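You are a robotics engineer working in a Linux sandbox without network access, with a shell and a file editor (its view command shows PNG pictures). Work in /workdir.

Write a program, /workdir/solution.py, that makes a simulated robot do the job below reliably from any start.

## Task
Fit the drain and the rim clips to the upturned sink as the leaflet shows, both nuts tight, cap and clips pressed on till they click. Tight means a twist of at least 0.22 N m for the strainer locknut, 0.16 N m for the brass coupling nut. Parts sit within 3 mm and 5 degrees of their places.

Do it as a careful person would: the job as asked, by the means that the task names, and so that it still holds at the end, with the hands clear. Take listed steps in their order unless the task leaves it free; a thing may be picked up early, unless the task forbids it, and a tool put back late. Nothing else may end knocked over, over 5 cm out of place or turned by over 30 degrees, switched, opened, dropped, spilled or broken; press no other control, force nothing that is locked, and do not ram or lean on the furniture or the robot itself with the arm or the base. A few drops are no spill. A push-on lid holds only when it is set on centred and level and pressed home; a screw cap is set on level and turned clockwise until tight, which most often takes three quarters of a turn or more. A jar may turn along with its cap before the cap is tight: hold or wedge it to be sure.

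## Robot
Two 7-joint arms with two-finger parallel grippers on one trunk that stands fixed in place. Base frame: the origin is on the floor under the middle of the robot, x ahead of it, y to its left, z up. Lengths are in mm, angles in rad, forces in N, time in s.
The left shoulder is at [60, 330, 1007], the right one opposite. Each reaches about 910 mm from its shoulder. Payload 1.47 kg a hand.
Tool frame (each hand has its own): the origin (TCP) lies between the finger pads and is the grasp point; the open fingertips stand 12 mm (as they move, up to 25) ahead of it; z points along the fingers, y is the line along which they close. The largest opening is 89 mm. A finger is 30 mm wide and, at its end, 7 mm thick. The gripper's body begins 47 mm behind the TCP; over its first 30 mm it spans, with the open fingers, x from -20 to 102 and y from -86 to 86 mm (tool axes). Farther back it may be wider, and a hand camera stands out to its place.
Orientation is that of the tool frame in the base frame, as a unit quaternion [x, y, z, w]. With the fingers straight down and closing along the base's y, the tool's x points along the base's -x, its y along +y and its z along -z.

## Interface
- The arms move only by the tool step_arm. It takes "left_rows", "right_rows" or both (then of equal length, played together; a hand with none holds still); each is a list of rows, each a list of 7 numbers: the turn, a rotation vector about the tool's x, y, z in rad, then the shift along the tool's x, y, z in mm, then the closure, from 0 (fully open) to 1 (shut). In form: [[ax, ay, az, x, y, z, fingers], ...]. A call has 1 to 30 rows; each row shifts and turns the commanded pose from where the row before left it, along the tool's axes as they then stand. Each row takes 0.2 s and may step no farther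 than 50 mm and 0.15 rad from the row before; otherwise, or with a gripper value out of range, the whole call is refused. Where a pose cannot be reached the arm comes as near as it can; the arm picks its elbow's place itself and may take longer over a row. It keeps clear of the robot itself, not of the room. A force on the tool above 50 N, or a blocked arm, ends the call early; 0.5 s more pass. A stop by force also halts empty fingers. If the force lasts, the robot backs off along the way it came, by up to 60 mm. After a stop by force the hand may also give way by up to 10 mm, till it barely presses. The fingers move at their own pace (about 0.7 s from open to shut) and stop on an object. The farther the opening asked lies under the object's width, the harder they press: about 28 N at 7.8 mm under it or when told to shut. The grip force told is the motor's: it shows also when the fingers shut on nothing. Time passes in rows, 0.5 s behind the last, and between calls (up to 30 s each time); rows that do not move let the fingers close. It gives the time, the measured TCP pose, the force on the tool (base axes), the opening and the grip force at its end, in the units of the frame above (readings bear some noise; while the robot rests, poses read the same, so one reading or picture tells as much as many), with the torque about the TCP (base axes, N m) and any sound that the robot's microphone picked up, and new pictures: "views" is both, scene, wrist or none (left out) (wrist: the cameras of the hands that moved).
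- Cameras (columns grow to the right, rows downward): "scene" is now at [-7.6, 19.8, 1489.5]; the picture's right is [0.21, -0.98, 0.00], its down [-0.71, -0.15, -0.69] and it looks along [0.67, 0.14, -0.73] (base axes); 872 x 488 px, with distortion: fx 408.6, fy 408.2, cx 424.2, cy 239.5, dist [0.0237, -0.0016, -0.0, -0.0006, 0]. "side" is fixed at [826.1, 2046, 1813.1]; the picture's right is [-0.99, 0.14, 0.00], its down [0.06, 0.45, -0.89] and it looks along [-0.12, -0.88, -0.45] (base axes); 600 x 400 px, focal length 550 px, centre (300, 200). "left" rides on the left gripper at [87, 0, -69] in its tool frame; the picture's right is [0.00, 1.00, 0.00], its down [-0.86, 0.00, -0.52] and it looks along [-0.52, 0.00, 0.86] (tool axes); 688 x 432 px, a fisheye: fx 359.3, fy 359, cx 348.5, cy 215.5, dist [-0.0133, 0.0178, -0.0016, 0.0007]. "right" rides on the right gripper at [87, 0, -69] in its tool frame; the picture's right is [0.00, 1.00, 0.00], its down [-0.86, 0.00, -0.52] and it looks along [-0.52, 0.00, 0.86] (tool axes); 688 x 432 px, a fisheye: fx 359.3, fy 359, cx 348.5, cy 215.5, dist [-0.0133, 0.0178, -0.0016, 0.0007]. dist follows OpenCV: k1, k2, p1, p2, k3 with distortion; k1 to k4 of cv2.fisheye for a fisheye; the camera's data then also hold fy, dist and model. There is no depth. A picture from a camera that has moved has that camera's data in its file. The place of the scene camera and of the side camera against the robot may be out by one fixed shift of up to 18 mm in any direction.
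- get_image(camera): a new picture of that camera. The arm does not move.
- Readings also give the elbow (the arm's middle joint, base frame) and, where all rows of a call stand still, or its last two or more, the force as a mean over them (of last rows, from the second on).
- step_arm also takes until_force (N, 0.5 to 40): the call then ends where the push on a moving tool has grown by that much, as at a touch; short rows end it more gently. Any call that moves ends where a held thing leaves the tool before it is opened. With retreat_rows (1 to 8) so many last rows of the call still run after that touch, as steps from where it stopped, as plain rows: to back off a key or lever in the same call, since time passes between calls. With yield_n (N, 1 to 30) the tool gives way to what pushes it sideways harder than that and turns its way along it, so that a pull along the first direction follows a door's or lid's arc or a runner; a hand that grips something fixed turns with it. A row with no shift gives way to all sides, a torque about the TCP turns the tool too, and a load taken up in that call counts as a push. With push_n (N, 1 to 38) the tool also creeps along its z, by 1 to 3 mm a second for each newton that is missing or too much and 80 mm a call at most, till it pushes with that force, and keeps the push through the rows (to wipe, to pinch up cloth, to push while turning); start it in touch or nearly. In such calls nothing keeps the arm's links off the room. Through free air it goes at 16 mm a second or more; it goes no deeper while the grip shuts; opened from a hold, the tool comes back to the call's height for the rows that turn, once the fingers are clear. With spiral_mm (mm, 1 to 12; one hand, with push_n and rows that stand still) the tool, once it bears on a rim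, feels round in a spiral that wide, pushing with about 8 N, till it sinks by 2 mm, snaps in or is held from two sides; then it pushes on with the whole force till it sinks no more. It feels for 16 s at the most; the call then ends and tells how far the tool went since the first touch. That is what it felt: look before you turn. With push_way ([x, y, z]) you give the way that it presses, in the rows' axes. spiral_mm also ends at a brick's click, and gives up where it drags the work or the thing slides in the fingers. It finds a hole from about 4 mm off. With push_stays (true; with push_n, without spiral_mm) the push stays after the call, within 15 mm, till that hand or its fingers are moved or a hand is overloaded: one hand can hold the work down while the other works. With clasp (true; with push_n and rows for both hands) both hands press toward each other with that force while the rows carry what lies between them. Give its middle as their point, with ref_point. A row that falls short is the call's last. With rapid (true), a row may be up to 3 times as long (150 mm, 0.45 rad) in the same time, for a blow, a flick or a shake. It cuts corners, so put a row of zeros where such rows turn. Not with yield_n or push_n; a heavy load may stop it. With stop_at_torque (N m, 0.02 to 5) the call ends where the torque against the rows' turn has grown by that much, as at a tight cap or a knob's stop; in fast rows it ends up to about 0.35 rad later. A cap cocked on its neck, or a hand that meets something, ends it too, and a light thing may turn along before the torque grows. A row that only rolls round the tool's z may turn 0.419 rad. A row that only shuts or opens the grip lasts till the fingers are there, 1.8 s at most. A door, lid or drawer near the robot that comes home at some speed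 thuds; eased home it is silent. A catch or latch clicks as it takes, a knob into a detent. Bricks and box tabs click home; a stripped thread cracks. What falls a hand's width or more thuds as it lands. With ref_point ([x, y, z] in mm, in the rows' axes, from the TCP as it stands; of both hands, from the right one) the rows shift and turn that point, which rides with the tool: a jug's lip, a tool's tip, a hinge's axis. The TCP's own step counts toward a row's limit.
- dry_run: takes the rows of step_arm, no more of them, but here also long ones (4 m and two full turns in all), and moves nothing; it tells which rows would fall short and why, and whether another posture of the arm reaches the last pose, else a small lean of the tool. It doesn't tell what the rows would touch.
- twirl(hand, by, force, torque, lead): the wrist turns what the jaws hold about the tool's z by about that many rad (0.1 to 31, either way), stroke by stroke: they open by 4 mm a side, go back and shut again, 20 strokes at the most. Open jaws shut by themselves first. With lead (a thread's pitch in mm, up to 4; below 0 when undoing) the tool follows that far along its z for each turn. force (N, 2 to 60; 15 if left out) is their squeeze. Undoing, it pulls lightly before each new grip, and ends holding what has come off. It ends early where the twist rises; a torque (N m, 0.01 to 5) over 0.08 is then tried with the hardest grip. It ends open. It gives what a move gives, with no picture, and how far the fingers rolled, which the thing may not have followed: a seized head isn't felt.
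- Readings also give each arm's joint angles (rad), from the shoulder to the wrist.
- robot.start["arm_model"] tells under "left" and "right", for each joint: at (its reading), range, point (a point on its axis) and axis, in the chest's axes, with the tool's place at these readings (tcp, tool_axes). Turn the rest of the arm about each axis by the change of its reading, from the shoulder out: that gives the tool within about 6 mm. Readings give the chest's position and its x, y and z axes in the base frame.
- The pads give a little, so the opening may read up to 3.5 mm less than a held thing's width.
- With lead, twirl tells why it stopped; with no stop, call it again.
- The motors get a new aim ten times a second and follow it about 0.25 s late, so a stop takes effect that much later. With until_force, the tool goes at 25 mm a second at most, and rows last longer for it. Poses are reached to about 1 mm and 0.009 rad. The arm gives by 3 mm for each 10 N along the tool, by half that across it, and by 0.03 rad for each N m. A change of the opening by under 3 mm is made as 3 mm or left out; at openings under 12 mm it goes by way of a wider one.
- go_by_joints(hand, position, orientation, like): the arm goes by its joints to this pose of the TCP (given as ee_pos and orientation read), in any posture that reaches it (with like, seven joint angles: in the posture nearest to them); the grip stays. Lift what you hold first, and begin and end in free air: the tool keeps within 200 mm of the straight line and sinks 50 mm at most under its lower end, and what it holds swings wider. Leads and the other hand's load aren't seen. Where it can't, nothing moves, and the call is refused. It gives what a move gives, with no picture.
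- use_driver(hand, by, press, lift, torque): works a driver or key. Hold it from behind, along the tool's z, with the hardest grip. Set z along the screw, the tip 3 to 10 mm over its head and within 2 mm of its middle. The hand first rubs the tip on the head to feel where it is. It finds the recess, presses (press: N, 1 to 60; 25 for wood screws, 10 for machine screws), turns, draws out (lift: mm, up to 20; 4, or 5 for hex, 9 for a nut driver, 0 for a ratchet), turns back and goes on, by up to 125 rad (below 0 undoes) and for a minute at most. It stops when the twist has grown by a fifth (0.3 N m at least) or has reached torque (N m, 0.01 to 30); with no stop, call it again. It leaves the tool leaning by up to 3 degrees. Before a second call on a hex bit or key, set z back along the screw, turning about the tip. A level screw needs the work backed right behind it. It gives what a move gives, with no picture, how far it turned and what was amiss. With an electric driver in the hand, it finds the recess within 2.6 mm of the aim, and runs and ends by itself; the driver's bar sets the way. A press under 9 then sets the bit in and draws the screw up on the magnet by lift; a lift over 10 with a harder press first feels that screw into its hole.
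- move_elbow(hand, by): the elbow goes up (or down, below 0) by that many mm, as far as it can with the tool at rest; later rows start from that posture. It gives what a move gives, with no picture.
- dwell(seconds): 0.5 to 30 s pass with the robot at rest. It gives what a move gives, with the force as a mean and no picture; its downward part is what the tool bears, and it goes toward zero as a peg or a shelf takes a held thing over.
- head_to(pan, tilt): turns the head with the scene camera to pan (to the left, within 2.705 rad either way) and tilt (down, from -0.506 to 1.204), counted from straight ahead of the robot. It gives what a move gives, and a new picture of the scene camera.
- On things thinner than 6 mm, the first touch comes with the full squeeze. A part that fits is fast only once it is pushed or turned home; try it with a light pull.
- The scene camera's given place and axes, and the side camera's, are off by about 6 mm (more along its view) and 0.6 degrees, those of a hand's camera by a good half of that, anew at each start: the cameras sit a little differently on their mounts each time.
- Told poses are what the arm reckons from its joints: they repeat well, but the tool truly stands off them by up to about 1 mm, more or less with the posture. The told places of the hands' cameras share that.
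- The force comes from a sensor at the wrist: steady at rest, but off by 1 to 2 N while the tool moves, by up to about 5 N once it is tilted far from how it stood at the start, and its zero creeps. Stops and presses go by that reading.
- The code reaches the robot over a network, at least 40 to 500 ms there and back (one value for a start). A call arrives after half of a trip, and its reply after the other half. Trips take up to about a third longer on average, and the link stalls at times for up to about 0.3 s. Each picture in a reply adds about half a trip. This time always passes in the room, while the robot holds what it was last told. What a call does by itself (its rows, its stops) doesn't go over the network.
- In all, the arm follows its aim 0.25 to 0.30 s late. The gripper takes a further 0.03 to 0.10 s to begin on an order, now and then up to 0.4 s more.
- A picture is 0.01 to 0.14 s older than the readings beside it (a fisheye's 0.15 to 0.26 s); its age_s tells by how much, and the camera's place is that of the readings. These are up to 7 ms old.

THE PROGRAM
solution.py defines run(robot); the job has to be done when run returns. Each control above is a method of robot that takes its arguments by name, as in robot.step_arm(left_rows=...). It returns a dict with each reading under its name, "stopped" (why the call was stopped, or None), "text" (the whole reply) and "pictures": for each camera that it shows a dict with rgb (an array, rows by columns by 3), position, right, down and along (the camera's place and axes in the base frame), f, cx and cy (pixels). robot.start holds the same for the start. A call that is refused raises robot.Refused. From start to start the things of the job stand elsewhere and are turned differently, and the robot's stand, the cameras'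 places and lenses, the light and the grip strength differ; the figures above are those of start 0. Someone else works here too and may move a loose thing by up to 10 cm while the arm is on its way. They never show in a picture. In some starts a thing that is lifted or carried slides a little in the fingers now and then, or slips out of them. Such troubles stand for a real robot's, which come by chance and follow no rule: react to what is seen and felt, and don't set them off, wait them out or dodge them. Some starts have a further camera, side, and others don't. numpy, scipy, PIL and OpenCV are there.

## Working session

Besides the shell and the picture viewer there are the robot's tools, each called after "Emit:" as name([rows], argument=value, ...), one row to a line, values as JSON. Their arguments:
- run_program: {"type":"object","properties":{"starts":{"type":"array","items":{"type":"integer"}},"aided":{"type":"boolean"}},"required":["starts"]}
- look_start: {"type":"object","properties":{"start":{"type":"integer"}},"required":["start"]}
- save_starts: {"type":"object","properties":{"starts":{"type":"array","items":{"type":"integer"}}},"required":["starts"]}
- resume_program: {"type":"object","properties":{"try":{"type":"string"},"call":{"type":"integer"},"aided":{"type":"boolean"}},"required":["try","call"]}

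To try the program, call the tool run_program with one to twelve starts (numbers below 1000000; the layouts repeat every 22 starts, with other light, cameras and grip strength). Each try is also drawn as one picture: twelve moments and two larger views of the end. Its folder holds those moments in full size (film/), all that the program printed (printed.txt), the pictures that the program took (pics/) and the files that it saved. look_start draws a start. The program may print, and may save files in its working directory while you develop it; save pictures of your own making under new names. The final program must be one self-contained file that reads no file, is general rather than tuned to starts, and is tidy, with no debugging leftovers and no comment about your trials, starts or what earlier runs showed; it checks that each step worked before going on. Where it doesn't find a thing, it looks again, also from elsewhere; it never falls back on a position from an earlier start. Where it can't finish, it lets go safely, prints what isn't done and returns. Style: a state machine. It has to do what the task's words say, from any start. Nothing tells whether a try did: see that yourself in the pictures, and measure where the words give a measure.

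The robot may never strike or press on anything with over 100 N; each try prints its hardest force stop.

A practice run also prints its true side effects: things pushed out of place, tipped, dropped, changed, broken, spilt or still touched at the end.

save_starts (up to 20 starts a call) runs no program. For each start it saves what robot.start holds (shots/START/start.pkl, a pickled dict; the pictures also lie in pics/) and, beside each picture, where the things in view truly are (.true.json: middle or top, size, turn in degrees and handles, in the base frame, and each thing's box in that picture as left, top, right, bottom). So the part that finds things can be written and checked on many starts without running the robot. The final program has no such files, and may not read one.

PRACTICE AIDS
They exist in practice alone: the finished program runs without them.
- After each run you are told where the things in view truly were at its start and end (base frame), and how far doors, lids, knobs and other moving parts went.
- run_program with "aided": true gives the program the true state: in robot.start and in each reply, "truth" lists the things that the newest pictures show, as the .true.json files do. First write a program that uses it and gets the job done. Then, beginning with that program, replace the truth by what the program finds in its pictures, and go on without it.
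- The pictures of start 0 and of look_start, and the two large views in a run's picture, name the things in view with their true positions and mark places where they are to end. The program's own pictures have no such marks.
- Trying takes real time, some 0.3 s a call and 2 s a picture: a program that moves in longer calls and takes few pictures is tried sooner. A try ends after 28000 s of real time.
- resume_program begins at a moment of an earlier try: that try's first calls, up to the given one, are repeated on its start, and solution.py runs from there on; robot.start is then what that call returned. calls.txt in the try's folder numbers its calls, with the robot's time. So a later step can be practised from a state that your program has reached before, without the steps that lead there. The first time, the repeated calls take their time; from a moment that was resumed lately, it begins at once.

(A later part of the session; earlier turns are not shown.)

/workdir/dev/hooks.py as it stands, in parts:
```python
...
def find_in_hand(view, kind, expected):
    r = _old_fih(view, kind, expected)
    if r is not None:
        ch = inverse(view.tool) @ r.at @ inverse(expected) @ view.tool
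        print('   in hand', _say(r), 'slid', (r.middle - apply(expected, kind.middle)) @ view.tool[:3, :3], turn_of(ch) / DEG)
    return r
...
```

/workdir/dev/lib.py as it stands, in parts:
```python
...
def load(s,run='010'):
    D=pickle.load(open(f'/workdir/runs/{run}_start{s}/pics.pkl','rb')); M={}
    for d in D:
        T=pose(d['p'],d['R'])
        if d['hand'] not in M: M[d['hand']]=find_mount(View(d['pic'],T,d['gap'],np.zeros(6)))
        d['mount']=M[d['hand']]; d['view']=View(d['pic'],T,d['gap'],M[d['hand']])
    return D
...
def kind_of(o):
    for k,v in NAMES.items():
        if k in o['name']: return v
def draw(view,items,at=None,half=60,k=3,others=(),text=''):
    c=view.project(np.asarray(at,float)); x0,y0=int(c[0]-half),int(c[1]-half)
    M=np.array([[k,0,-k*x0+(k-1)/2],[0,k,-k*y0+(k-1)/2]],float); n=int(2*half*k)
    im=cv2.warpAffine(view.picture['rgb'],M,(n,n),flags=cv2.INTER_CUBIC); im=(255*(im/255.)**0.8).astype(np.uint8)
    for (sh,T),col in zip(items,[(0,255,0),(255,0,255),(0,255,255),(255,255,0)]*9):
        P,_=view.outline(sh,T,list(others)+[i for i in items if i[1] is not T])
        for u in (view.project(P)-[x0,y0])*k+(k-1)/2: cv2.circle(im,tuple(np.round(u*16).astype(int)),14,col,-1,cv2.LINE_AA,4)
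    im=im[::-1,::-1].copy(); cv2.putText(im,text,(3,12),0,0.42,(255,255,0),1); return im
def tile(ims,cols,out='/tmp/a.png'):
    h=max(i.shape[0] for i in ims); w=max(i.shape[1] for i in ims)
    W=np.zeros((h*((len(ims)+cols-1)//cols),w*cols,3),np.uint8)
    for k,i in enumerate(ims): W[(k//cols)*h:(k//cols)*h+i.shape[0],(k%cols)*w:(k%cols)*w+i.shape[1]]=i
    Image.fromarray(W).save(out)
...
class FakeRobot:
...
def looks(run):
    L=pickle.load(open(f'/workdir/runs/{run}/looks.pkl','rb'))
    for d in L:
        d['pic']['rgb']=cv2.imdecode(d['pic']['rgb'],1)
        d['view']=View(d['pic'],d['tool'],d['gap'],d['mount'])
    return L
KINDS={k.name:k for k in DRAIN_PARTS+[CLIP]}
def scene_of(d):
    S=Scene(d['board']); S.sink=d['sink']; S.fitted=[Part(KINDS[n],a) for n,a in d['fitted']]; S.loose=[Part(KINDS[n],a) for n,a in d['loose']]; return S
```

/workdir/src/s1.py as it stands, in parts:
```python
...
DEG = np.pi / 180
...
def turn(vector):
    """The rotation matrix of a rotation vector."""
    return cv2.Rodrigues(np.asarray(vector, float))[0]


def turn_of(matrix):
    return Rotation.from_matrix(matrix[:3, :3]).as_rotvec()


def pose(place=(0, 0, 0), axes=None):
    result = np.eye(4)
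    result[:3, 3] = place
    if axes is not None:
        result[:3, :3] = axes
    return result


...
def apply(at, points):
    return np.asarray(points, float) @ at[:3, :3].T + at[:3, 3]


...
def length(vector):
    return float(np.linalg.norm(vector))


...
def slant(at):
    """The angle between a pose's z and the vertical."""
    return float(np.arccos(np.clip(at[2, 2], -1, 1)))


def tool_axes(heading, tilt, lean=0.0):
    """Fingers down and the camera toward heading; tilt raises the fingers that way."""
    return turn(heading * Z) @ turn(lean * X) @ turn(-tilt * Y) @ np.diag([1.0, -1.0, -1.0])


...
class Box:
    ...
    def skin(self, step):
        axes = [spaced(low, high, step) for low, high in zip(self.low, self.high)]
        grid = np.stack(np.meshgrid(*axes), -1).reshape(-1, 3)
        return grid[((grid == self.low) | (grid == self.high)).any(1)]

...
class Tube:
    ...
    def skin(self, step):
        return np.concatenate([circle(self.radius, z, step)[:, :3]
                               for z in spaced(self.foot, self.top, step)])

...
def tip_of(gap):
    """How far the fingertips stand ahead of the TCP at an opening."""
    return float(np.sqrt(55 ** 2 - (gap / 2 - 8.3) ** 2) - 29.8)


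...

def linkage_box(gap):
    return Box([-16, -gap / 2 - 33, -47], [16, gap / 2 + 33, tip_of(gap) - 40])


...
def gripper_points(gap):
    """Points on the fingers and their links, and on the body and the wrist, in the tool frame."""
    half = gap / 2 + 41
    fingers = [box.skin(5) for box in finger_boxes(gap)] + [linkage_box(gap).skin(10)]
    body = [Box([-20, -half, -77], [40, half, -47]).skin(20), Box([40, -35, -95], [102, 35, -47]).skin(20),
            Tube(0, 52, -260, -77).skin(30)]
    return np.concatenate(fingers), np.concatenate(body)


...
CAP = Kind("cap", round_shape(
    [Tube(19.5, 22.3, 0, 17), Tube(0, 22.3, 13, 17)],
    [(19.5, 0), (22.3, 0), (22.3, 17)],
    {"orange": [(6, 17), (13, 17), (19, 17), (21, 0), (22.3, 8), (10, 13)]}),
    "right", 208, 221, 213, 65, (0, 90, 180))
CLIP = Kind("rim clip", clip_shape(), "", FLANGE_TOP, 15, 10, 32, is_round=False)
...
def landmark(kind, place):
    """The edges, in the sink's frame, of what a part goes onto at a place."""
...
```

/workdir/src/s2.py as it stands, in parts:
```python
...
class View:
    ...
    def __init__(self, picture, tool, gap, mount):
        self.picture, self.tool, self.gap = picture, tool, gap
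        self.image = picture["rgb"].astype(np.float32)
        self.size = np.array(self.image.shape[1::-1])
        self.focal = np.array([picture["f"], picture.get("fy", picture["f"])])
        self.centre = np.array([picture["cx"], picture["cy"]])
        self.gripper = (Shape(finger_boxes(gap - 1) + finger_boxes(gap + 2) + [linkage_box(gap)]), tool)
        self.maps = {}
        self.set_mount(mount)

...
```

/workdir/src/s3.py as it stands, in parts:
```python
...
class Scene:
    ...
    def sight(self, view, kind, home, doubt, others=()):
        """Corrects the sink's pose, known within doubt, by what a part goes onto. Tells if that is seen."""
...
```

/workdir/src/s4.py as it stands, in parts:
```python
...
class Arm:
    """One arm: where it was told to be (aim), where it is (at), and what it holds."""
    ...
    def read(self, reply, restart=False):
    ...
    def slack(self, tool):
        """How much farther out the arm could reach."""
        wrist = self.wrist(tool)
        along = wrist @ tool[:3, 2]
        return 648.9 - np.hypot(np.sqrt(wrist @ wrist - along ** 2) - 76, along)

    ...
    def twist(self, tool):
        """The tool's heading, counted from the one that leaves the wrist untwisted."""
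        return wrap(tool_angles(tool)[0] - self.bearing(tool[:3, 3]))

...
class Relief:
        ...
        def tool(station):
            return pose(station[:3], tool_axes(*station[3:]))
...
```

View /tmp/a.png

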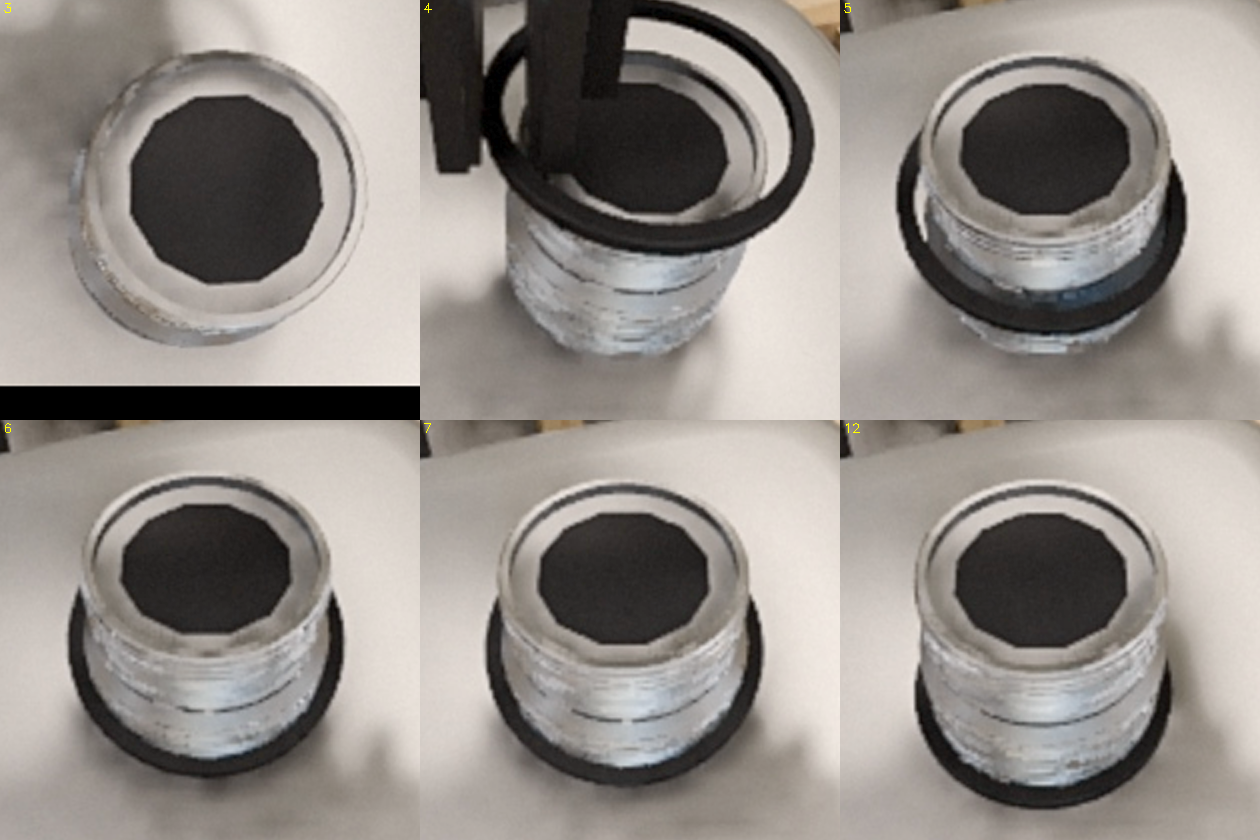

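```bash
cd /workdir; grep -n -B14 -A8 -m1 "coupling nut, insert" runs/013_start5/printed.txt | cut -c1-170; echo ......; grep -n -B12 -A14 -m1 "rim clip, insert: the arm" runs/013_start0/printed.txt | cut -c1-170; echo .....; grep -n -B12 -A8 -m1 "rim clip, insert: the arm" runs/013_start18/printed.txt | cut -c1-170; python3 - <<'EOF'
import pickle,numpy as np
np.set_printoptions(precision=3,suppress=True)
s=pickle.load(open('/workdir/shots/0/start.pkl','rb'))
for h in('left','right'):
    m=s['arm_model'][h]
    print(h, type(m), [k for k in m] if isinstance(m,dict) else len(m))
    for j in m['joints']: print(j)
    print(m['tcp'],m['tool_axes'])
EOF
```

```text
214-   look 31 r [ 554.8 -140.4  823.1] 23/60/0
215-   study coupling nut [ 590.7 -127.7  760.5] sl 0 sc 0.83 err [-0.3 -0.7  0.5] tilt 0
216-516 grasp
217-   feel left 0.0 [ 581.  -132.6  777.1] f [-0.1  1.6 -2.9]  
218-   shut 54.5 54.7
219-523 carry
220-   look 32 r [ 655.2  125.5 1014.9] 45/60/0
221-   in hand coupling nut [662.8 133.2 998.3] sl 0 sc 0.82 err [-0.2 -0.8  0.3] tilt 0 slid [-0.1  0.  -0. ] [0.  0.4 0.1]
222-   sight True [709.8 180.3 752. ] -0.1 [[711.0, 180.0, 824.0]]
223-528 align
224-   look 33 r [ 688.   158.8 1007.1] 45/60/0
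225-   in hand coupling nut [695.6 166.6 990.4] sl 1 sc 0.79 err [-0.4  0.6 -0.6] tilt 0 slid [-0.1 -0.   0.1] [0.  0.2 0. ]
226-   sight True [709.4 180.7 752. ] -0.1 [[711.0, 180.0, 824.0]]
227-534 insert
228:!! coupling nut, insert: the arm fell short
229-534 recover
230-536 carry
231-   look 34 r [ 656.1  128.2 1014.5] 45/59/0
232-   in hand coupling nut [663.8 135.7 997.7] sl 0 sc 0.82 err [-0.2 -0.3 -0.3] tilt 1 slid [-0.  0.  0.] [0.  0.4 0.1]
233-   sight True [709.9 180.5 752. ] -0.1 [[711.0, 180.0, 824.0]]
234-538 align
235-   look 35 r [ 685.2  157.3 1007.4] 45/59/0
236-   in hand coupling nut [692.8 164.7 990.5] sl 0 sc 0.78 err [-0.2  0.7 -0.5] tilt 2 slid [ 0. -0. -0.] [0.  0.2 0.1]
......
424-   feel left 0.0 [607.5 526.5 780.5] f [-0.4 -0.9 -1.4]  
425-   shut 28 28.1
426-1172 carry
427-   look 70 l [765.5 320.5 813.7] -90/60/9
428-   in hand rim clip [766.7 298.1 804.9] sl 9 sc 0.77 err [-0.3 -0.9 -0.1] tilt 10 slid [-0.5  0.2 -0.3] [-0.  -0.2  0.2]
429-   sight True [710.1 130.7 752. ] 0.1 [[710.0, 129.0, 824.0]]
430-1182 align
431-   > 1183.7 ['heard: pop'] 
432-   look 71 l [766.3 298.3 805.1] -89/59/9
433-   in hand rim clip [768.3 276.2 795.9] sl 9 sc 0.73 err [ 0.3 -0.8 -0.1] tilt 10 slid [-0.3 -0.5 -0. ] [ 0.  -0.3 -0. ]
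434-   sight False [710.1 130.7 752. ] 0.1 [[710.0, 129.0, 824.0]]
435-1187 insert
436:!! rim clip, insert: the arm fell short
437-1187 recover
438-1189 set_down
439-!! rim clip, set_down: the arm fell short
440-1197 recover
441-1199 carry
442-   look 72 l [765.5 320.5 814.7] -90/61/9
443-   in hand rim clip [767.2 298.3 806.1] sl 9 sc 0.75 err [ 0.2 -0.7 -0.9] tilt 9 slid [ 0.2  0.1 -0.2] [-0.2 -0.4  0.1]
444-   sight True [711.5 129.3 752. ] 0.5 [[710.0, 129.0, 824.0]]
445-1209 align
446-   look 73 l [767.  297.2 804.3] -89/60/9
447-   in hand rim clip [769.1 275.1 795.9] sl 10 sc 0.70 err [ 0.1 -0.9 -0.1] tilt 10 slid [ 0.1 -0.  -0.2] [ 0.  -0.5 -0. ]
448-   sight True [711.6 129.6 752. ] 0.6 [[710.0, 129.0, 824.0]]
449-1214 insert
450-!! rim clip, insert: the arm fell short
.....
376-   look 59 l [765.9 320.1 815.4] -90/60/9
377-   in hand rim clip [767.8 297.1 806.2] sl 9 sc 0.77 err [ 0.8  0.1 -1.8] tilt 9 slid [-0.4 -0.4  0.1] [ 0.1 -0.6  0.1]
378-   sight True [712.  131.7 752. ] 0.1 [[709.0, 128.0, 824.0]]
379-927 align
380-   > 928.5 ['heard: pop'] 
381-   look 60 l [766.5 298.3 806.4] -90/60/12
382-   in hand rim clip [769.  274.9 795.1] sl 12 sc 0.77 err [ 1.  -0.1 -3.9] tilt 12 slid [-1.5  0.3  1.4] [-0.7 -2.5  0.2]
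383-   sight True [712.  130.9 752. ] 0.1 [[709.0, 128.0, 824.0]]
384-   look 61 l [766.6 298.5 805.7] -89/62/12
385-   in hand rim clip [769.3 274.7 795.5] sl 12 sc 0.73 err [ 1.3 -1.3 -4.5] tilt 12 slid [ 0.1 -0.1 -0. ] [-0.1 -0.1  0.1]
386-   sight True [711.8 130.7 752. ] -0.0 [[709.0, 128.0, 824.0]]
387-933 insert
388:!! rim clip, insert: the arm fell short
389-933 recover
390-935 carry
391-!! rim clip, carry: the arm fell short
392-937 recover
393-938 set_down
394-   feel left 3.0 [605.4 516.  783. ] f [0.4 0.3 1.4] part [575.6 524.7   7.1]
395-948 plan
396-948 approach left -15/-30/0 w 28 c 0.2 
left <class 'dict'> ['at', 'range', 'point', 'axis', 'slides', 'tcp', 'tool_axes']Traceback (most recent call last):
  File "<stdin>", line 7, in <module>
KeyError: 'joints'
```

```bash
cd /workdir; ls runs/013_start18/film runs/013_start18/pics | head -30; cat > /tmp/v2.py <<'EOF'
exec(open('/workdir/dev/lib.py').read())
for r,ids in(('013_start0',(70,71,72)),('013_start18',(59,60,61))):
    L=looks(r)
    for i in ids: print(r,i,[(o['name'][:8],o['centre'],o['tilt'],o['yaw']) for o in L[i]['truth'] if 'leaflet' not in o['name'] and 'board' not in o['name']])
L1=looks('013_start1')
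tile([L[59]['pic']['rgb'][::-1,::-1],L[60]['pic']['rgb'][::-1,::-1],L1[56]['pic']['rgb'][::-1,::-1],L1[57]['pic']['rgb'][::-1,::-1]],2)
m=FakeRobot.start['arm_model']['left']
for k in m: print(k,np.array(m[k]))
EOF
python3 /tmp/v2.py; grep -h "pop" runs/013*/printed.txt | head -20
```

```text
runs/013_start18/film:
00_0s.png
01_35s.png
02_73s.png
03_96s.png
04_134s.png
05_167s.png
06_326s.png
07_406s.png
08_566s.png
09_698s.png
10_925s.png
11_1017s.png

runs/013_start18/pics:
000_left.json
000_left.png
000_right.json
000_right.png
000_scene.json
000_scene.png
004_left.json
004_left.png
006_left.json
006_left.png
010_left.json
010_left.png
012_left.json
012_left.png
021_left.json
   > 1183.7 ['heard: pop'] 
   > 928.5 ['heard: pop'] Traceback (most recent call last):
  File "/tmp/v2.py", line 4, in <module>
    for i in ids: print(r,i,[(o['name'][:8],o['centre'],o['tilt'],o['yaw']) for o in L[i]['truth'] if 'leaflet' not in o['name'] and 'board' not in o['name']])
                                                        ~^^^^^^^^
KeyError: 'tilt'
```

View /tmp/a.png

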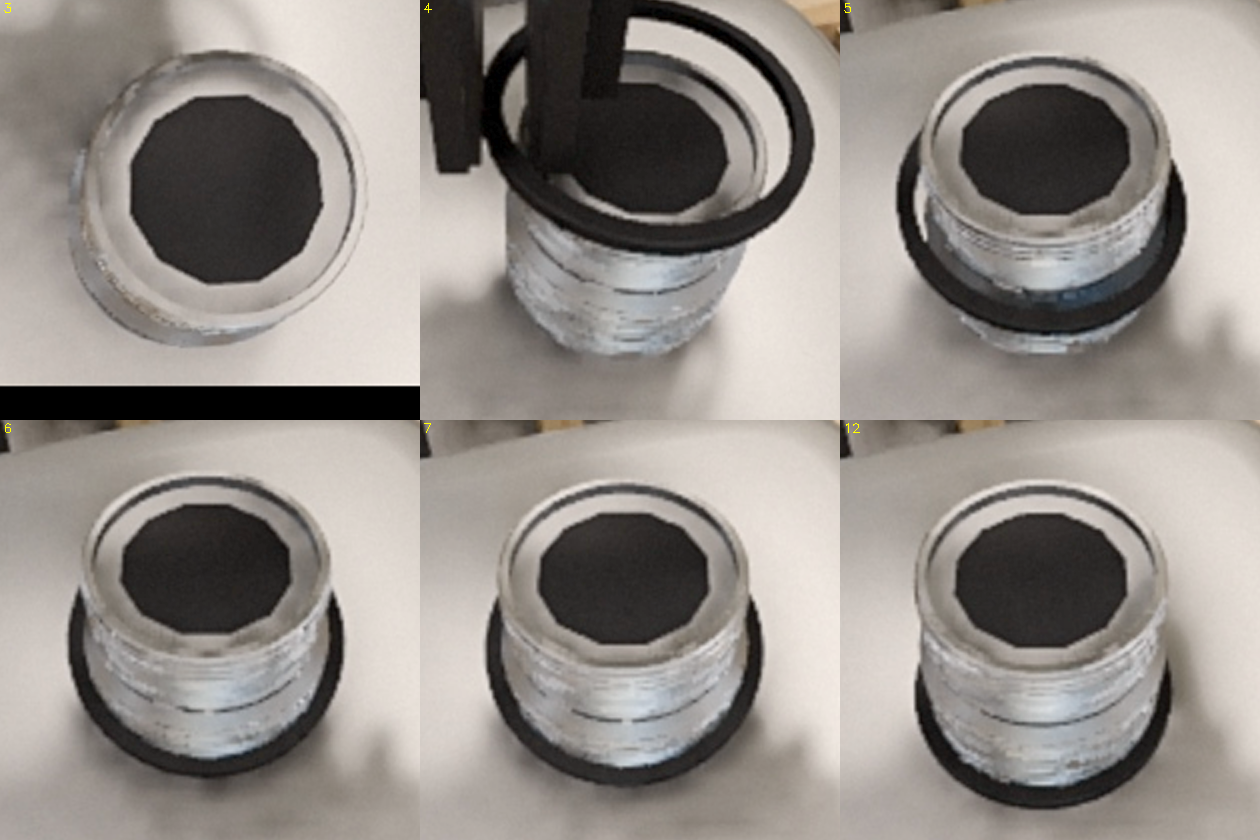

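```bash
cd /workdir; sed -i "s/o\['tilt'\],o\['yaw'\]/o.get('tilt'),o.get('yaw')/" /tmp/v2.py; python3 /tmp/v2.py | cut -c1-700
```

```text
013_start0 70 [('rubber d', [711.0, 130.0, 854.0], 0, -117.0), ('fiber fr', [710.0, 128.0, 857.0], 0, -118.0), ('flanged ', [711.0, 129.0, 900.0], 0, -121.0), ('chrome t', [711.0, 129.0, 935.0], 0, -50.0), ('strainer', [710.0, 129.0, 865.0], 0, -109.0), ('brass co', [710.0, 129.0, 895.0], 0, -69.0), ('pipe dus', [711.0, 129.0, 969.0], 0, -90.0), ('sink rim', [770.0, 264.0, 776.0], 0, 89.0), ('sink rim', [767.0, 299.0, 805.0], 10, 90.0), ('sink rim', [770.0, -6.0, 776.0], 0, -90.0), ('sink rim', [650.0, -6.0, 776.0], 0, -91.0), ('upturned', [710.0, 129.0, 824.0], 0, -90.0), ('teal clo', [914.0, 674.0, 757.0], None, None), ('cabinet ', [692.0, 172.0, 414.0], 0, -90.0)]
013_start0 71 [('rubber d', [711.0, 130.0, 854.0], 0, -117.0), ('fiber fr', [710.0, 128.0, 857.0], 0, -118.0), ('flanged ', [711.0, 129.0, 900.0], 0, -121.0), ('chrome t', [711.0, 129.0, 935.0], 0, -50.0), ('strainer', [710.0, 129.0, 865.0], 0, -109.0), ('brass co', [710.0, 129.0, 895.0], 0, -69.0), ('pipe dus', [711.0, 129.0, 969.0], 0, -90.0), ('sink rim', [770.0, 263.0, 776.0], 1, 90.0), ('sink rim', [768.0, 277.0, 796.0], 10, 90.0), ('sink rim', [770.0, -6.0, 776.0], 0, -90.0), ('sink rim', [650.0, -6.0, 776.0], 0, -91.0), ('upturned', [710.0, 129.0, 824.0], 0, -90.0), ('teal clo', [914.0, 674.0, 757.0], None, None), ('cabinet ', [692.0, 172.0, 414.0], 0, -90.0)]
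013_start0 72 [('rubber d', [711.0, 129.0, 854.0], 0, -117.0), ('fiber fr', [710.0, 128.0, 857.0], 0, -118.0), ('flanged ', [711.0, 129.0, 900.0], 0, -121.0), ('chrome t', [711.0, 129.0, 935.0], 0, -50.0), ('strainer', [710.0, 129.0, 865.0], 0, -109.0), ('brass co', [710.0, 129.0, 895.0], 0, -69.0), ('pipe dus', [711.0, 129.0, 969.0], 0, -90.0), ('sink rim', [770.0, 264.0, 777.0], 0, 90.0), ('sink rim', [767.0, 299.0, 807.0], 9, 89.0), ('sink rim', [770.0, -6.0, 776.0], 0, -90.0), ('sink rim', [650.0, -6.0, 776.0], 0, -91.0), ('upturned', [710.0, 129.0, 824.0], 0, -90.0), ('teal clo', [914.0, 674.0, 757.0], None, None), ('cabinet ', [692.0, 172.0, 414.0], 0, -90.0)]
013_start18 59 [('rubber d', [710.0, 128.0, 854.0], 0, -115.0), ('fiber fr', [709.0, 127.0, 857.0], 0, -120.0), ('flanged ', [709.0, 128.0, 900.0], 0, -118.0), ('chrome t', [709.0, 128.0, 935.0], 0, -148.0), ('strainer', [709.0, 128.0, 865.0], 0, -112.0), ('brass co', [709.0, 128.0, 895.0], 0, -72.0), ('pipe dus', [709.0, 128.0, 969.0], 0, -163.0), ('sink rim', [769.0, 263.0, 776.0], 0, 89.0), ('sink rim', [767.0, 297.0, 808.0], 9, 90.0), ('sink rim', [649.0, -7.0, 776.0], 0, -90.0), ('sink rim', [769.0, -7.0, 776.0], 0, -90.0), ('upturned', [709.0, 128.0, 824.0], 0, -90.0), ('teal clo', [914.0, 673.0, 757.0], None, None), ('cabinet ', [692.0, 172.0, 414.0], 0, -90.0)]
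013_start18 60 [('rubber d', [710.0, 127.0, 854.0], 0, -115.0), ('fiber fr', [709.0, 127.0, 857.0], 0, -120.0), ('flanged ', [709.0, 128.0, 900.0], 0, -118.0), ('chrome t', [709.0, 128.0, 935.0], 0, -148.0), ('strainer', [709.0, 128.0, 865.0], 0, -112.0), ('brass co', [709.0, 128.0, 895.0], 0, -72.0), ('pipe dus', [709.0, 128.0, 969.0], 0, -163.0), ('sink rim', [769.0, 262.0, 776.0], 2, 90.0), ('sink rim', [768.0, 275.0, 799.0], 12, 90.0), ('sink rim', [649.0, -7.0, 776.0], 0, -90.0), ('sink rim', [769.0, -7.0, 776.0], 0, -90.0), ('upturned', [709.0, 128.0, 824.0], 0, -90.0), ('teal clo', [914.0, 673.0, 757.0], None, None), ('cabinet ', [692.0, 172.0, 414.0], 0, -90.0)]
013_start18 61 [('rubber d', [710.0, 127.0, 854.0], 0, -115.0), ('fiber fr', [709.0, 127.0, 857.0], 0, -120.0), ('flanged ', [709.0, 128.0, 900.0], 0, -118.0), ('chrome t', [709.0, 127.0, 935.0], 0, -148.0), ('strainer', [709.0, 128.0, 865.0], 0, -112.0), ('brass co', [709.0, 128.0, 895.0], 0, -72.0), ('pipe dus', [709.0, 127.0, 969.0], 0, -163.0), ('sink rim', [769.0, 261.0, 778.0], 6, 90.0), ('sink rim', [768.0, 276.0, 800.0], 12, 89.0), ('sink rim', [649.0, -7.0, 776.0], 0, -90.0), ('sink rim', [769.0, -7.0, 776.0], 0, -90.0), ('upturned', [709.0, 128.0, 824.0], 0, -90.0), ('teal clo', [914.0, 673.0, 757.0], None, None), ('cabinet ', [692.0, 172.0, 414.0], 0, -90.0)]
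at [-0.96 -0.7   0.54  2.19  0.34  1.58  2.61]
range [[-3.05  3.05]
 [-2.02  2.06]
 [-3.05  3.05]
 [-0.05  3.16]
 [-3.05  3.05]
 [-1.66  3.11]
 [-3.05  3.05]]
point [[ 60.  330.    0. ]
 [ 60.  330.    0. ]
 [-48.2 174.1 223.2]
 [ -6.3 186.7 252.3]
 [301.7 336.5 329.6]
 [301.7 336.5 329.6]
 [367.2 374.9 232.5]]
axis [[ 0.    0.   -1.  ]
 [-0.82  0.57  0.  ]
 [ 0.37  0.53 -0.76]
 [-0.48  0.81  0.34]
 [-0.86 -0.5  -0.01]
 [-0.5   0.86  0.  ]
 [ 0.   -0.    1.  ]]
slides [False False False False False False False]
tcp [366.8 375.   82.7]
tool_axes [[-1.  0.  0.]
 [ 0.  1.  0.]
 [-0.  0. -1.]]
```

View /tmp/a.png

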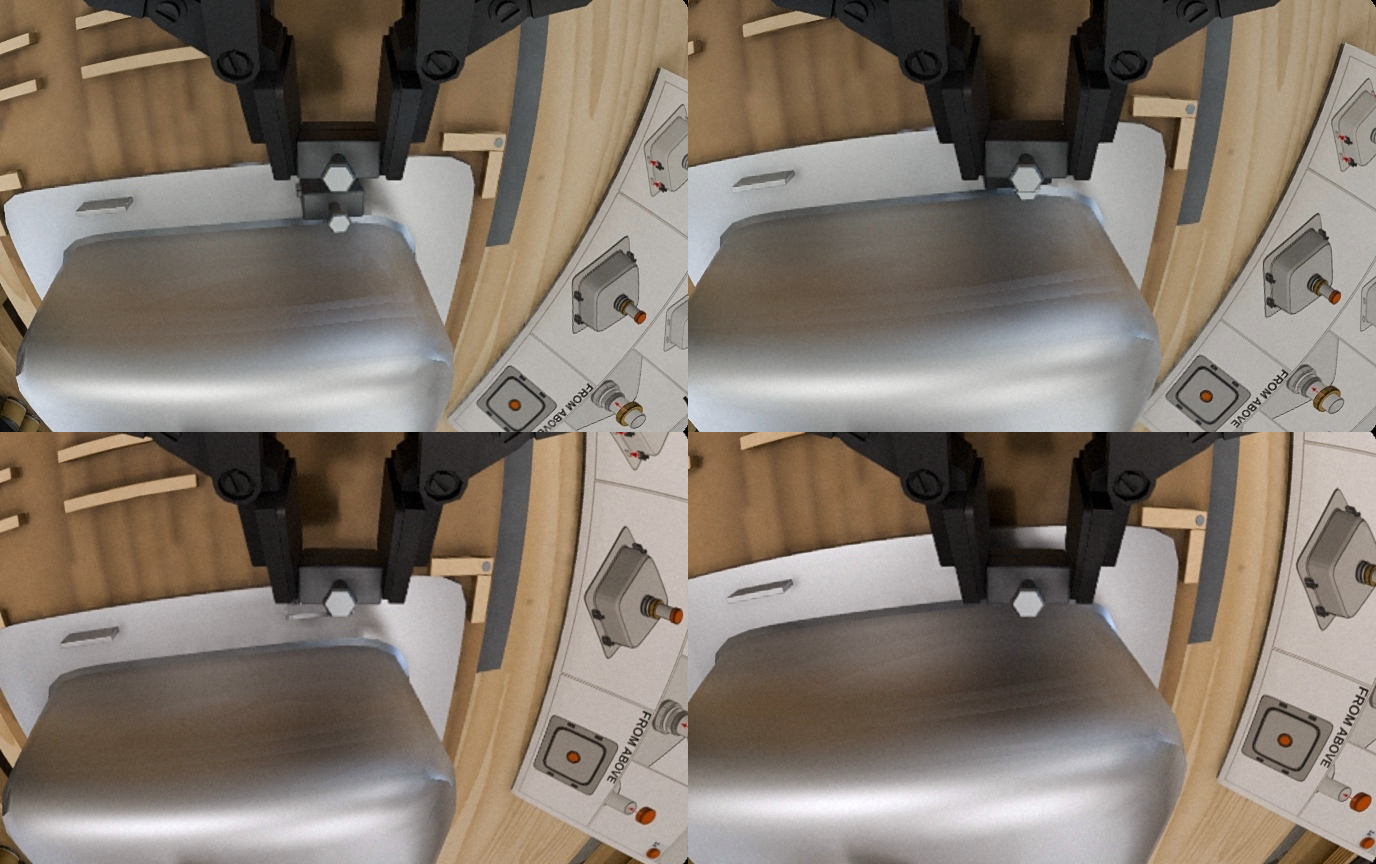

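```bash
cd /workdir; cat > /tmp/v3.py <<'EOF'
exec(open('/workdir/dev/lib.py').read())
R=Arm(FakeRobot,'right'); Lf=Arm(FakeRobot,'left')
for p,a in(((688,158.8,1007.1),(45,60,0)),((685.2,157.3,1007.4),(45,59,0)),((702,172,1003),(45,60,0)),((702,172,930),(45,60,0)),((699.8,126.2,1003),(29,56,-1)),((699.8,126.2,1003),(29,60,0)),((699,129,1031),(29,60,0)),((677.5,115.3,1030.8),(29,60,0))):
    T=pose(p,tool_axes(*np.multiply(a,DEG))); print(p,a,'slack %.1f'%R.slack(T),'twist %.0f'%(R.twist(T)/DEG))
for h in (20,30,38,45,55):
  print(h,[round(R.slack(pose(np.array([710,180,1003.])-11.3*turn(h*DEG*Z)@X,tool_axes(h*DEG,t*DEG)))) for t in (45,56,60,65,70,75,80)])
for cy in (80,130,180):
  print(cy,[round(Lf.slack(pose([710,cy,z],tool_axes(-0.3,0)))) for z in (880,900,920,930,945,960,980)])
L=looks('013_start5')
print([(d['n'],round(R.slack(d['tool']),1)) for d in L if d['hand']=='right'])
L=looks('013_start3')
print([(d['n'],d['state'],round(Lf.slack(d['tool']),1),d['tool'][:3,3].round()) for d in L[:20]])
EOF
python3 /tmp/v3.py; grep -n -A22 -m1 "locknut fitted" runs/013_start3/printed.txt | cut -c1-150
```

```text
(688, 158.8, 1007.1) (45, 60, 0) slack 100.8 twist 7
(685.2, 157.3, 1007.4) (45, 59, 0) slack 102.3 twist 7
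(702, 172, 1003) (45, 60, 0) slack 82.2 twist 7
(702, 172, 930) (45, 60, 0) slack 84.7 twist 7
(699.8, 126.2, 1003) (29, 56, -1) slack 104.4 twist -6
(699.8, 126.2, 1003) (29, 60, 0) slack 111.4 twist -6
(699, 129, 1031) (29, 60, 0) slack 106.7 twist -7
(677.5, 115.3, 1030.8) (29, 60, 0) slack 131.9 twist -7
20 [42, 68, 75, 82, 87, 90, 91]
30 [49, 75, 82, 88, 91, 92, 91]
38 [51, 77, 83, 89, 92, 92, 89]
45 [50, 76, 82, 88, 92, 92, 91]
55 [43, 69, 76, 83, 87, 90, 92]
80 [17, 13, 8, 5, 1, -3, -9]
130 [33, 29, 24, 21, 17, 12, 6]
180 [46, 41, 36, 34, 29, 25, 18]
[(26, np.float64(183.4)), (27, np.float64(192.4)), (28, np.float64(177.4)), (29, np.float64(85.8)), (30, np.float64(109.3)), (31, np.float64(343.6)), (32, np.float64(145.5)), (33, np.float64(100.6)), (34, np.float64(142.3)), (35, np.float64(102.4)), (36, np.float64(142.6)), (37, np.float64(103.4)), (38, np.float64(344.2)), (39, np.float64(145.7)), (40, np.float64(104.1)), (41, np.float64(138.9)), (42, np.float64(107.8)), (43, np.float64(139.1)), (44, np.float64(107.2)), (45, np.float64(342.7)), (46, np.float64(145.3)), (47, np.float64(104.8)), (48, np.float64(139.7)), (49, np.float64(107.8)), (50, np.float64(140.5)), (51, np.float64(107.8))]
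[(0, 'locate', np.float64(190.0), array([ 626.,  130., 1025.])), (1, 'search', np.float64(237.2), array([ 616.,  351., 1025.])), (2, 'approach', np.float64(187.6), array([590., 321., 845.])), (3, 'carry', np.float64(57.0), array([646.,  73., 939.])), (4, 'align', np.float64(26.8), array([697., 103., 927.])), (5, 'inspect', np.float64(6.2), array([710.,  80., 930.])), (6, 'inspect', np.float64(6.7), array([710.,  81., 930.])), (7, 'approach', np.float64(185.4), array([590., 387., 838.])), (8, 'carry', np.float64(62.4), array([653.,  96., 930.])), (9, 'align', np.float64(7.8), array([711.,  80., 918.])), (10, 'inspect', np.float64(5.0), array([711.,  80., 935.])), (11, 'approach', np.float64(93.8), array([685., 295., 842.])), (12, 'carry', np.float64(61.0), array([653.,  96., 936.])), (13, 'align', np.float64(8.8), array([711.,  81., 924.])), (14, 'inspect', np.float64(2.8), array([711.,  81., 941.])), (15, 'inspect', np.float64(2.7), array([710.,  80., 940.])), (16, 'approach', np.float64(89.2), array([686., 387., 847.])), (17, 'approach', np.float64(89.5), array([685., 388., 849.])), (18, 'approach', np.float64(91.6), array([685., 387., 849.])), (19, 'approach', np.float64(89.2), array([685., 387., 849.]))]
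95:locknut fitted
96-288 begin
97-288 plan
98-288 approach left 0/0/0 w 33 c 0.0 
99-   look 16 l [685.6 386.9 847.3] 0/0/0
100-   study flanged washer [685.1 387.7 766. ] sl 0 sc 0.86 err [ 0.1  0.7 -0. ] tilt 0
101-294 grasp
102-   feel left 0.0 [685.1 387.9 788.8] f [-0.1 -0.1  0.2]  
103-   shut 33 32.9
104-303 carry
105-303 set_down
106-   feel left 3.2 [685.3 387.1 789.2] f [ 0.1 -0.3  0.3] part [685.2 387.    8.1]
107-310 plan
108-310 approach left -2/0/0 w 33 c 0.0 
109-   look 17 l [684.9 387.9 848.8] -2/0/0
110-   study flanged washer [685.6 386.9 766. ] sl 0 sc 0.85 err [-0.4 -0.1  0. ] tilt 0
111-313 grasp
112-   feel left 0.0 [685.7 386.8 789.7] f [ 0.  -0.2  0.1]  
113-   shut 33 32.9
114-322 carry
115-322 set_down
116-   feel left 2.8 [685.9 386.9 790. ] f [ 0.  -0.2  0.2] part [685.4 386.8   7.8]
117-329 plan
```

```bash
cd /workdir; grep -n -A34 -m1 "coupling nut fitted" runs/013_start7/printed.txt | sed -n 8,36p | cut -c1-150; for s in 0 18; do grep -A26 -m1 "coupling nut fitted" runs/013_start$s/printed.txt | grep -E "in hand|sight|feel|on_place"| cut -c1-150; done; cat > /tmp/v4.py <<'EOF'
exec(open('/workdir/dev/lib.py').read())
ims=[]
for r in('013_start1','013_start7','013_start18'):
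    L=looks(r)
    ids=[d['n'] for d in L if d['kind']=='cap' and d['state'] in('carry','align')][:2]
    for i in ids:
        d=L[i]; S=scene_of(d); v=d['view']
        seen=find_in_hand(v,CAP,v.tool@d['held'])
        S.sight(v,CAP,d['home'],3,[(CAP.shape,seen.at)])
        ims.append(draw(v,[(CAP.shape,seen.at),(landmark(CAP,None),S.sink)],at=(seen.middle+S.sink[:3,3]+[0,0,221])/2,half=130,k=1.7,text=r+' '+str(i)))
tile([ims[i] for i in(0,2,4,1,3,5)],3)
EOF
python3 /tmp/v4.py
```

```text
224-   look 37 r [555.  -96.8 824.5] 19/60/0
225-   study cap [589.1 -85.4 760.5] sl 0 sc 0.77 err [-0.9 -0.4  0.5] tilt 0
226-621 grasp
227-   feel left 0.0 [580.5 -89.6 777.3] f [-0.3  0.1 -0.3]  
228-   shut 44.6 44.8
229-630 carry
230-   look 38 r [ 649.2   95.7 1014.6] 30/60/0
231-   in hand cap [659.7 101.6 997.5] sl 21 sc 0.77 err [ 0.7  0.6 -0.5] tilt 0 slid [1.  0.1 2.3] [ 0.2 20.8  0.2]
232-   sight True [709.1 131.3 752. ] 0.0 [[708.0, 131.0, 824.0]]
233-635 align
234-   look 39 r [ 705.2  129.2 1007.2] 30/39/0
235-   in hand cap [709.6 131.6 986.8] sl 1 sc 0.73 err [ 0.6  0.6 -1.2] tilt 21 slid [-0.1  0.   0.1] [0. 0. 0.]
236-   sight False [709.1 131.3 752. ] 0.0 [[708.0, 131.0, 824.0]]
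237-639 insert
238-   feel left 23.7 [ 704.7  129.6 1007. ] f [-0.4 -0.8  1.2] part [709.3 132.  226.1]
239-   feel left 20.3 [ 705.5  129.3 1007.8] f [-0.4 -0.6  1. ] part [710.1 131.7 226.9]
240-   feel left 21.1 [ 705.7  129.5 1007.7] f [-0.3 -0.8  0.8] part [710.3 131.9 226.8]
241-   feel left 20.8 [ 704.   130.4 1007.8] f [0.  0.2 0.7] part [708.6 132.9 227. ]
242-   feel left 19.7 [ 703.4  129.9 1006.9] f [-0.1 -0.1  0.5] part [708.  132.4 226.1]
243-   feel left 19.8 [ 703.9  128.1 1006.8] f [-0.1 -0.2  0.8] part [708.5 130.5 225.9]
244-   feel left 20.3 [ 705.   127.7 1007.3] f [-0.1 -0.1  0.9] part [709.6 130.3 226.5]
245-   feel left 20.5 [ 706.6  129.4 1007.9] f [-0.1 -0.1  0.6] part [711.3 132.  227.1]
246-   feel left 20.2 [ 705.6  130.7 1008. ] f [-0.2  0.   1. ] part [710.2 133.1 227.1]
247-   feel left 21.2 [ 704.9  131.7 1008. ] f [ 0.2 -0.3  1. ] part [709.5 134.1 227.1]
248-   feel left 19.5 [ 702.8  131.2 1007.4] f [-0.3 -0.1  0.6] part [707.5 133.8 226.6]
249-   feel left 19.8 [ 702.2  129.6 1006.4] f [ 0.  -0.1  0.4] part [706.9 132.  225.6]
250-   feel left 20.3 [ 704.3  128.  1007.1] f [-0.5 -0.2  0.2] part [708.8 130.5 226.2]
251-   feel left 20.2 [ 704.6  126.9 1007.1] f [-0.4 -0.1  1. ] part [709.1 129.4 226.2]
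   feel left 0.0 [581.  -89.6 777.5] f [ 1.1 -1.9 -1.3]  
   in hand cap [655.9  99.1 992. ] sl 3 sc 0.83 err [ 0.9  1.1 -4. ] tilt 0 slid [-2.5  0.   4.3] [-0. -3. -0.]
   sight True [711.7 129.6 752. ] -0.1 [[711.0, 130.0, 824.0]]
   in hand cap [710.4 129.7 983.8] sl 0 sc 0.81 err [ 1.4  0.7 -4.2] tilt 3 slid [-0.2 -0.1 -0. ] [ 0.  -0.1  0. ]
   sight False [711.7 129.6 752. ] -0.1 [[711.0, 130.0, 824.0]]
   feel left 0.0 [700.5 122.9 987.4] f [ 1.6 -1.  -1.1] part [712.  129.6 206.1]
   on_place cap [711.3 129.6 969.2] sl 2 sc 0.88 err [ 0.3 -0.4 -0.8] tilt 0
   feel left 0.0 [773.9 -63.  777.9] f [0.1 0.3 1. ]  
   in hand cap [656.2  98.8 993. ] sl 3 sc 0.82 err [ 1.2  0.8 -4. ] tilt 0 slid [-2.9 -0.1  3.5] [ 0.1 -2.8  0.2]
   sight True [710.5 130.6 752. ] -0.0 [[709.0, 130.0, 824.0]]
   in hand cap [710.3 130.  985.1] sl 0 sc 0.82 err [ 1.3  1.  -3.9] tilt 3 slid [-0.2  0.  -0.1] [ 0.  -0.1  0. ]
   sight False [710.5 130.6 752. ] -0.0 [[709.0, 130.0, 824.0]]
   feel left 0.0 [700.6 124.7 988.2] f [-0.3  0.4  0.8] part [710.9 130.7 206.3]
   on_place cap [709.5 130.  968.8] sl 2 sc 0.89 err [-0.5  1.  -1.2] tilt 0
```

View /tmp/a.png

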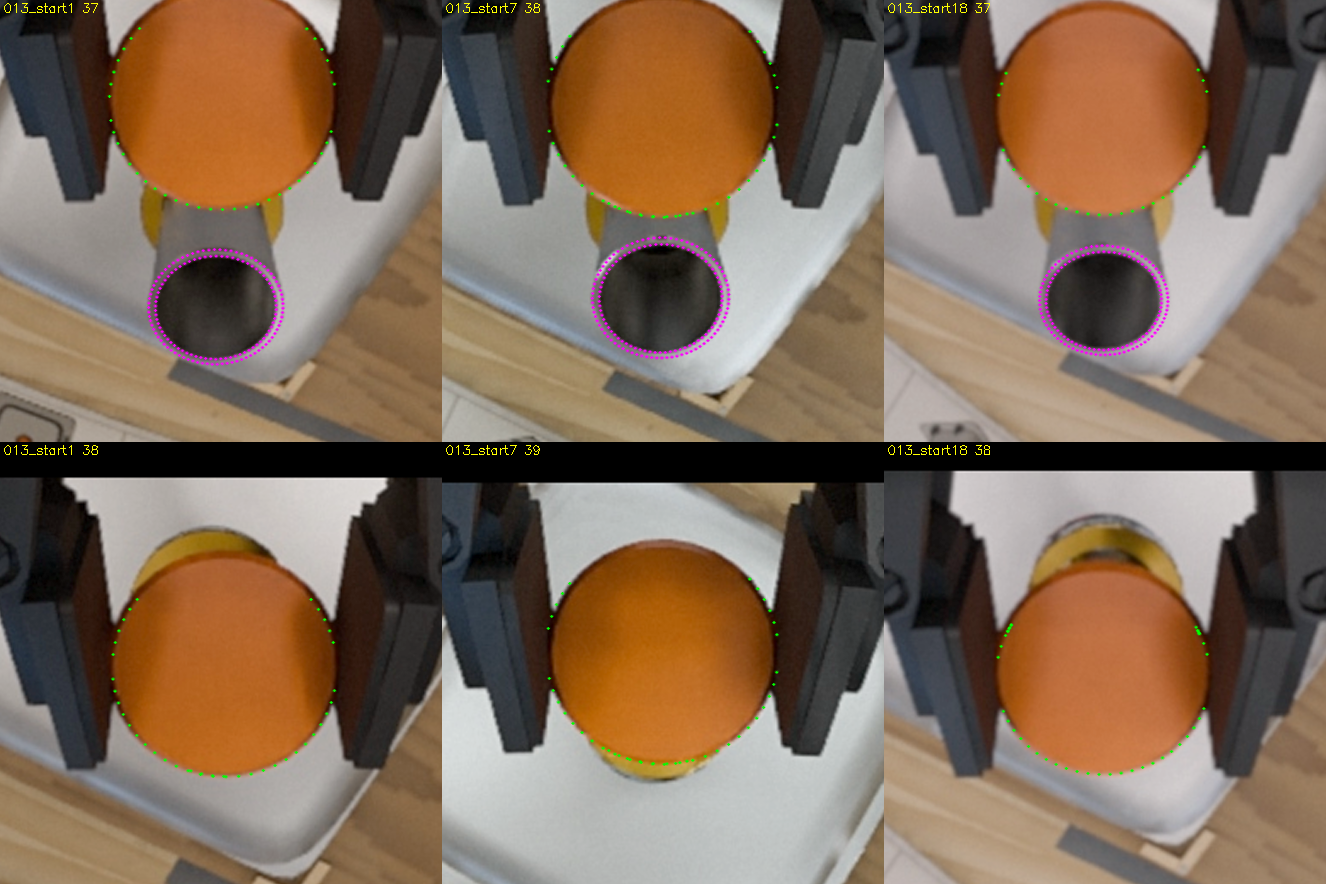

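```bash
cd /workdir; cp -r src /tmp/src_013; python3 - <<'EOF'
import re
p='/workdir/src/s1.py'; s=open(p).read()
s=s.replace('''def linkage_box(gap):
    return Box([-16, -gap / 2 - 33, -47], [16, gap / 2 + 33, tip_of(gap) - 40])
''','''def link_boxes(gap):
    return [Box([-16, side * min(gap / 2, 20), -47], [16, side * (gap / 2 + 33), tip_of(gap) - 40])
            for side in (1, -1)]
''').replace("+ [linkage_box(gap).skin(10)]","+ [box.skin(10) for box in link_boxes(gap)]")
open(p,'w').write(s)
p='/workdir/src/s2.py'; s=open(p).read()
s=s.replace("[linkage_box(gap)]","link_boxes(gap)")
open(p,'w').write(s)
EOF
cat > /tmp/v5.py <<'EOF'
exec(open('/workdir/dev/lib.py').read())
want=sys.argv[1].split(',')
ims=[]
for s in(0,1,5,7,18):
    L=looks('013_start%d'%s); cnt={}
    for d in L:
        if d['state']!='carry' or not any(w in d['kind'] for w in want): continue
        k=KINDS[d['kind']]; cnt[k]=cnt.get(k,0)+1
        if cnt[k]>(4 if k is CLIP else 1): continue
        S=scene_of(d); v=d['view']
        seen=find_in_hand(v,k,v.tool@d['held'])
        ok=S.sight(v,k,d['home'],3,[(k.shape,seen.at)])
        t=min([o for o in d['truth'] if kind_of(o) is k],key=lambda o:length(o['centre']-seen.middle))
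        sk=[o['centre'] for o in d['truth'] if 'bar sink' in o['name']][0]
        e1=seen.middle-t['centre']; e2=(S.sink@d['home'])[:2,3]-d['home'][:2,3]-sk[:2]
        print(s,d['n'],k.name[:8],'sc %.2f'%seen.score,'err',e1.round(1),'sl %.0f/%d'%(slant(seen.at)/DEG,t['tilt']),ok,'place err',e2.round(1),'yaw %.1f'%(turn_of(S.sink)[2]/DEG),'rel',(e1[:2]-e2).round(1),'slid',((seen.middle-apply(v.tool@d['held'],k.middle))@v.tool[:3,:3]).round(1))
        ims.append(draw(v,[(k.shape,seen.at),(landmark(k,d['home'][:3,3]),S.sink)],at=seen.middle,half=130,k=1.3,text='%d %d'%(s,d['n'])))
tile(ims[:12],4)
EOF
python3 /tmp/v5.py cap,coupling,tail
```

```text
0 27 tailpiec sc 0.61 err [-0.1 -0.4 -0.3] sl 0/0 True place err [-2.3 -0.8] yaw -0.1 rel [2.2 0.4] slid [ 0.1 -0.  -0.1]
0 31 coupling sc 0.87 err [-0.2 -0.1 -0.9] sl 4/0 True place err [ 1.1 -0.6] yaw -0.1 rel [-1.3  0.5] slid [-0.5 -0.1  0.1]
0 38 cap sc 0.79 err [-0.7  0.2  0.1] sl 0/0 True place err [ 0.7 -0.4] yaw -0.1 rel [-1.4  0.6] slid [0.1 0.  0.6]
1 22 tailpiec sc 0.56 err [-1.1  1.6  0.3] sl 0/0 True place err [-0.1  1.8] yaw -1.2 rel [-1.  -0.2] slid [ 0.4 -0.1  0.1]
1 26 coupling sc 0.83 err [-1.2  1.6  0.7] sl 3/0 True place err [-0.1  1.7] yaw -1.2 rel [-1.1 -0.1] slid [ 0.1 -0.1  0.2]
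1 37 cap sc 0.82 err [-0.9  0.1 -0.7] sl 0/0 True place err [0.  1.5] yaw -1.2 rel [-0.9 -1.4] slid [ 0.   0.1 -0. ]
5 28 tailpiec sc 0.58 err [ 0.1 -0.5 -0.6] sl 0/0 True place err [-1.6 -0.4] yaw -0.1 rel [ 1.7 -0.1] slid [-0.  -0.   0.1]
5 32 coupling sc 0.80 err [-0.3 -0.9  0.6] sl 0/0 True place err [-1.2  0.3] yaw -0.1 rel [ 1.  -1.2] slid [ 0.1  0.  -0.3]
7 27 tailpiec sc 0.55 err [ 0.4  0.4 -0.2] sl 0/0 True place err [0.1 1.1] yaw 0.0 rel [ 0.3 -0.6] slid [0.3 0.1 0.1]
7 31 coupling sc 0.84 err [-0.1  0.3 -0.9] sl 3/0 True place err [1.8 1. ] yaw 0.0 rel [-1.9 -0.7] slid [-0.5 -0.1  0.8]
7 38 cap sc 0.78 err [-0.8 -0.2 -0.7] sl 0/0 True place err [1.1 0.3] yaw 0.0 rel [-1.9 -0.5] slid [0.1 0.1 0.9]
18 26 tailpiec sc 0.60 err [-0.4 -0.  -0.1] sl 0/0 True place err [0.2 1.3] yaw -0.0 rel [-0.6 -1.3] slid [-0.2 -0.1 -0.4]
18 30 coupling sc 0.84 err [ 0.3  0.6 -0.5] sl 4/0 True place err [0.4 0.9] yaw -0.0 rel [-0.1 -0.3] slid [-0.4 -0.1  0.4]
18 37 cap sc 0.77 err [-0.3 -0.1 -0.3] sl 0/0 True place err [1.5 0.6] yaw -0.0 rel [-1.8 -0.7] slid [-0.5 -0.1  0.1]
```

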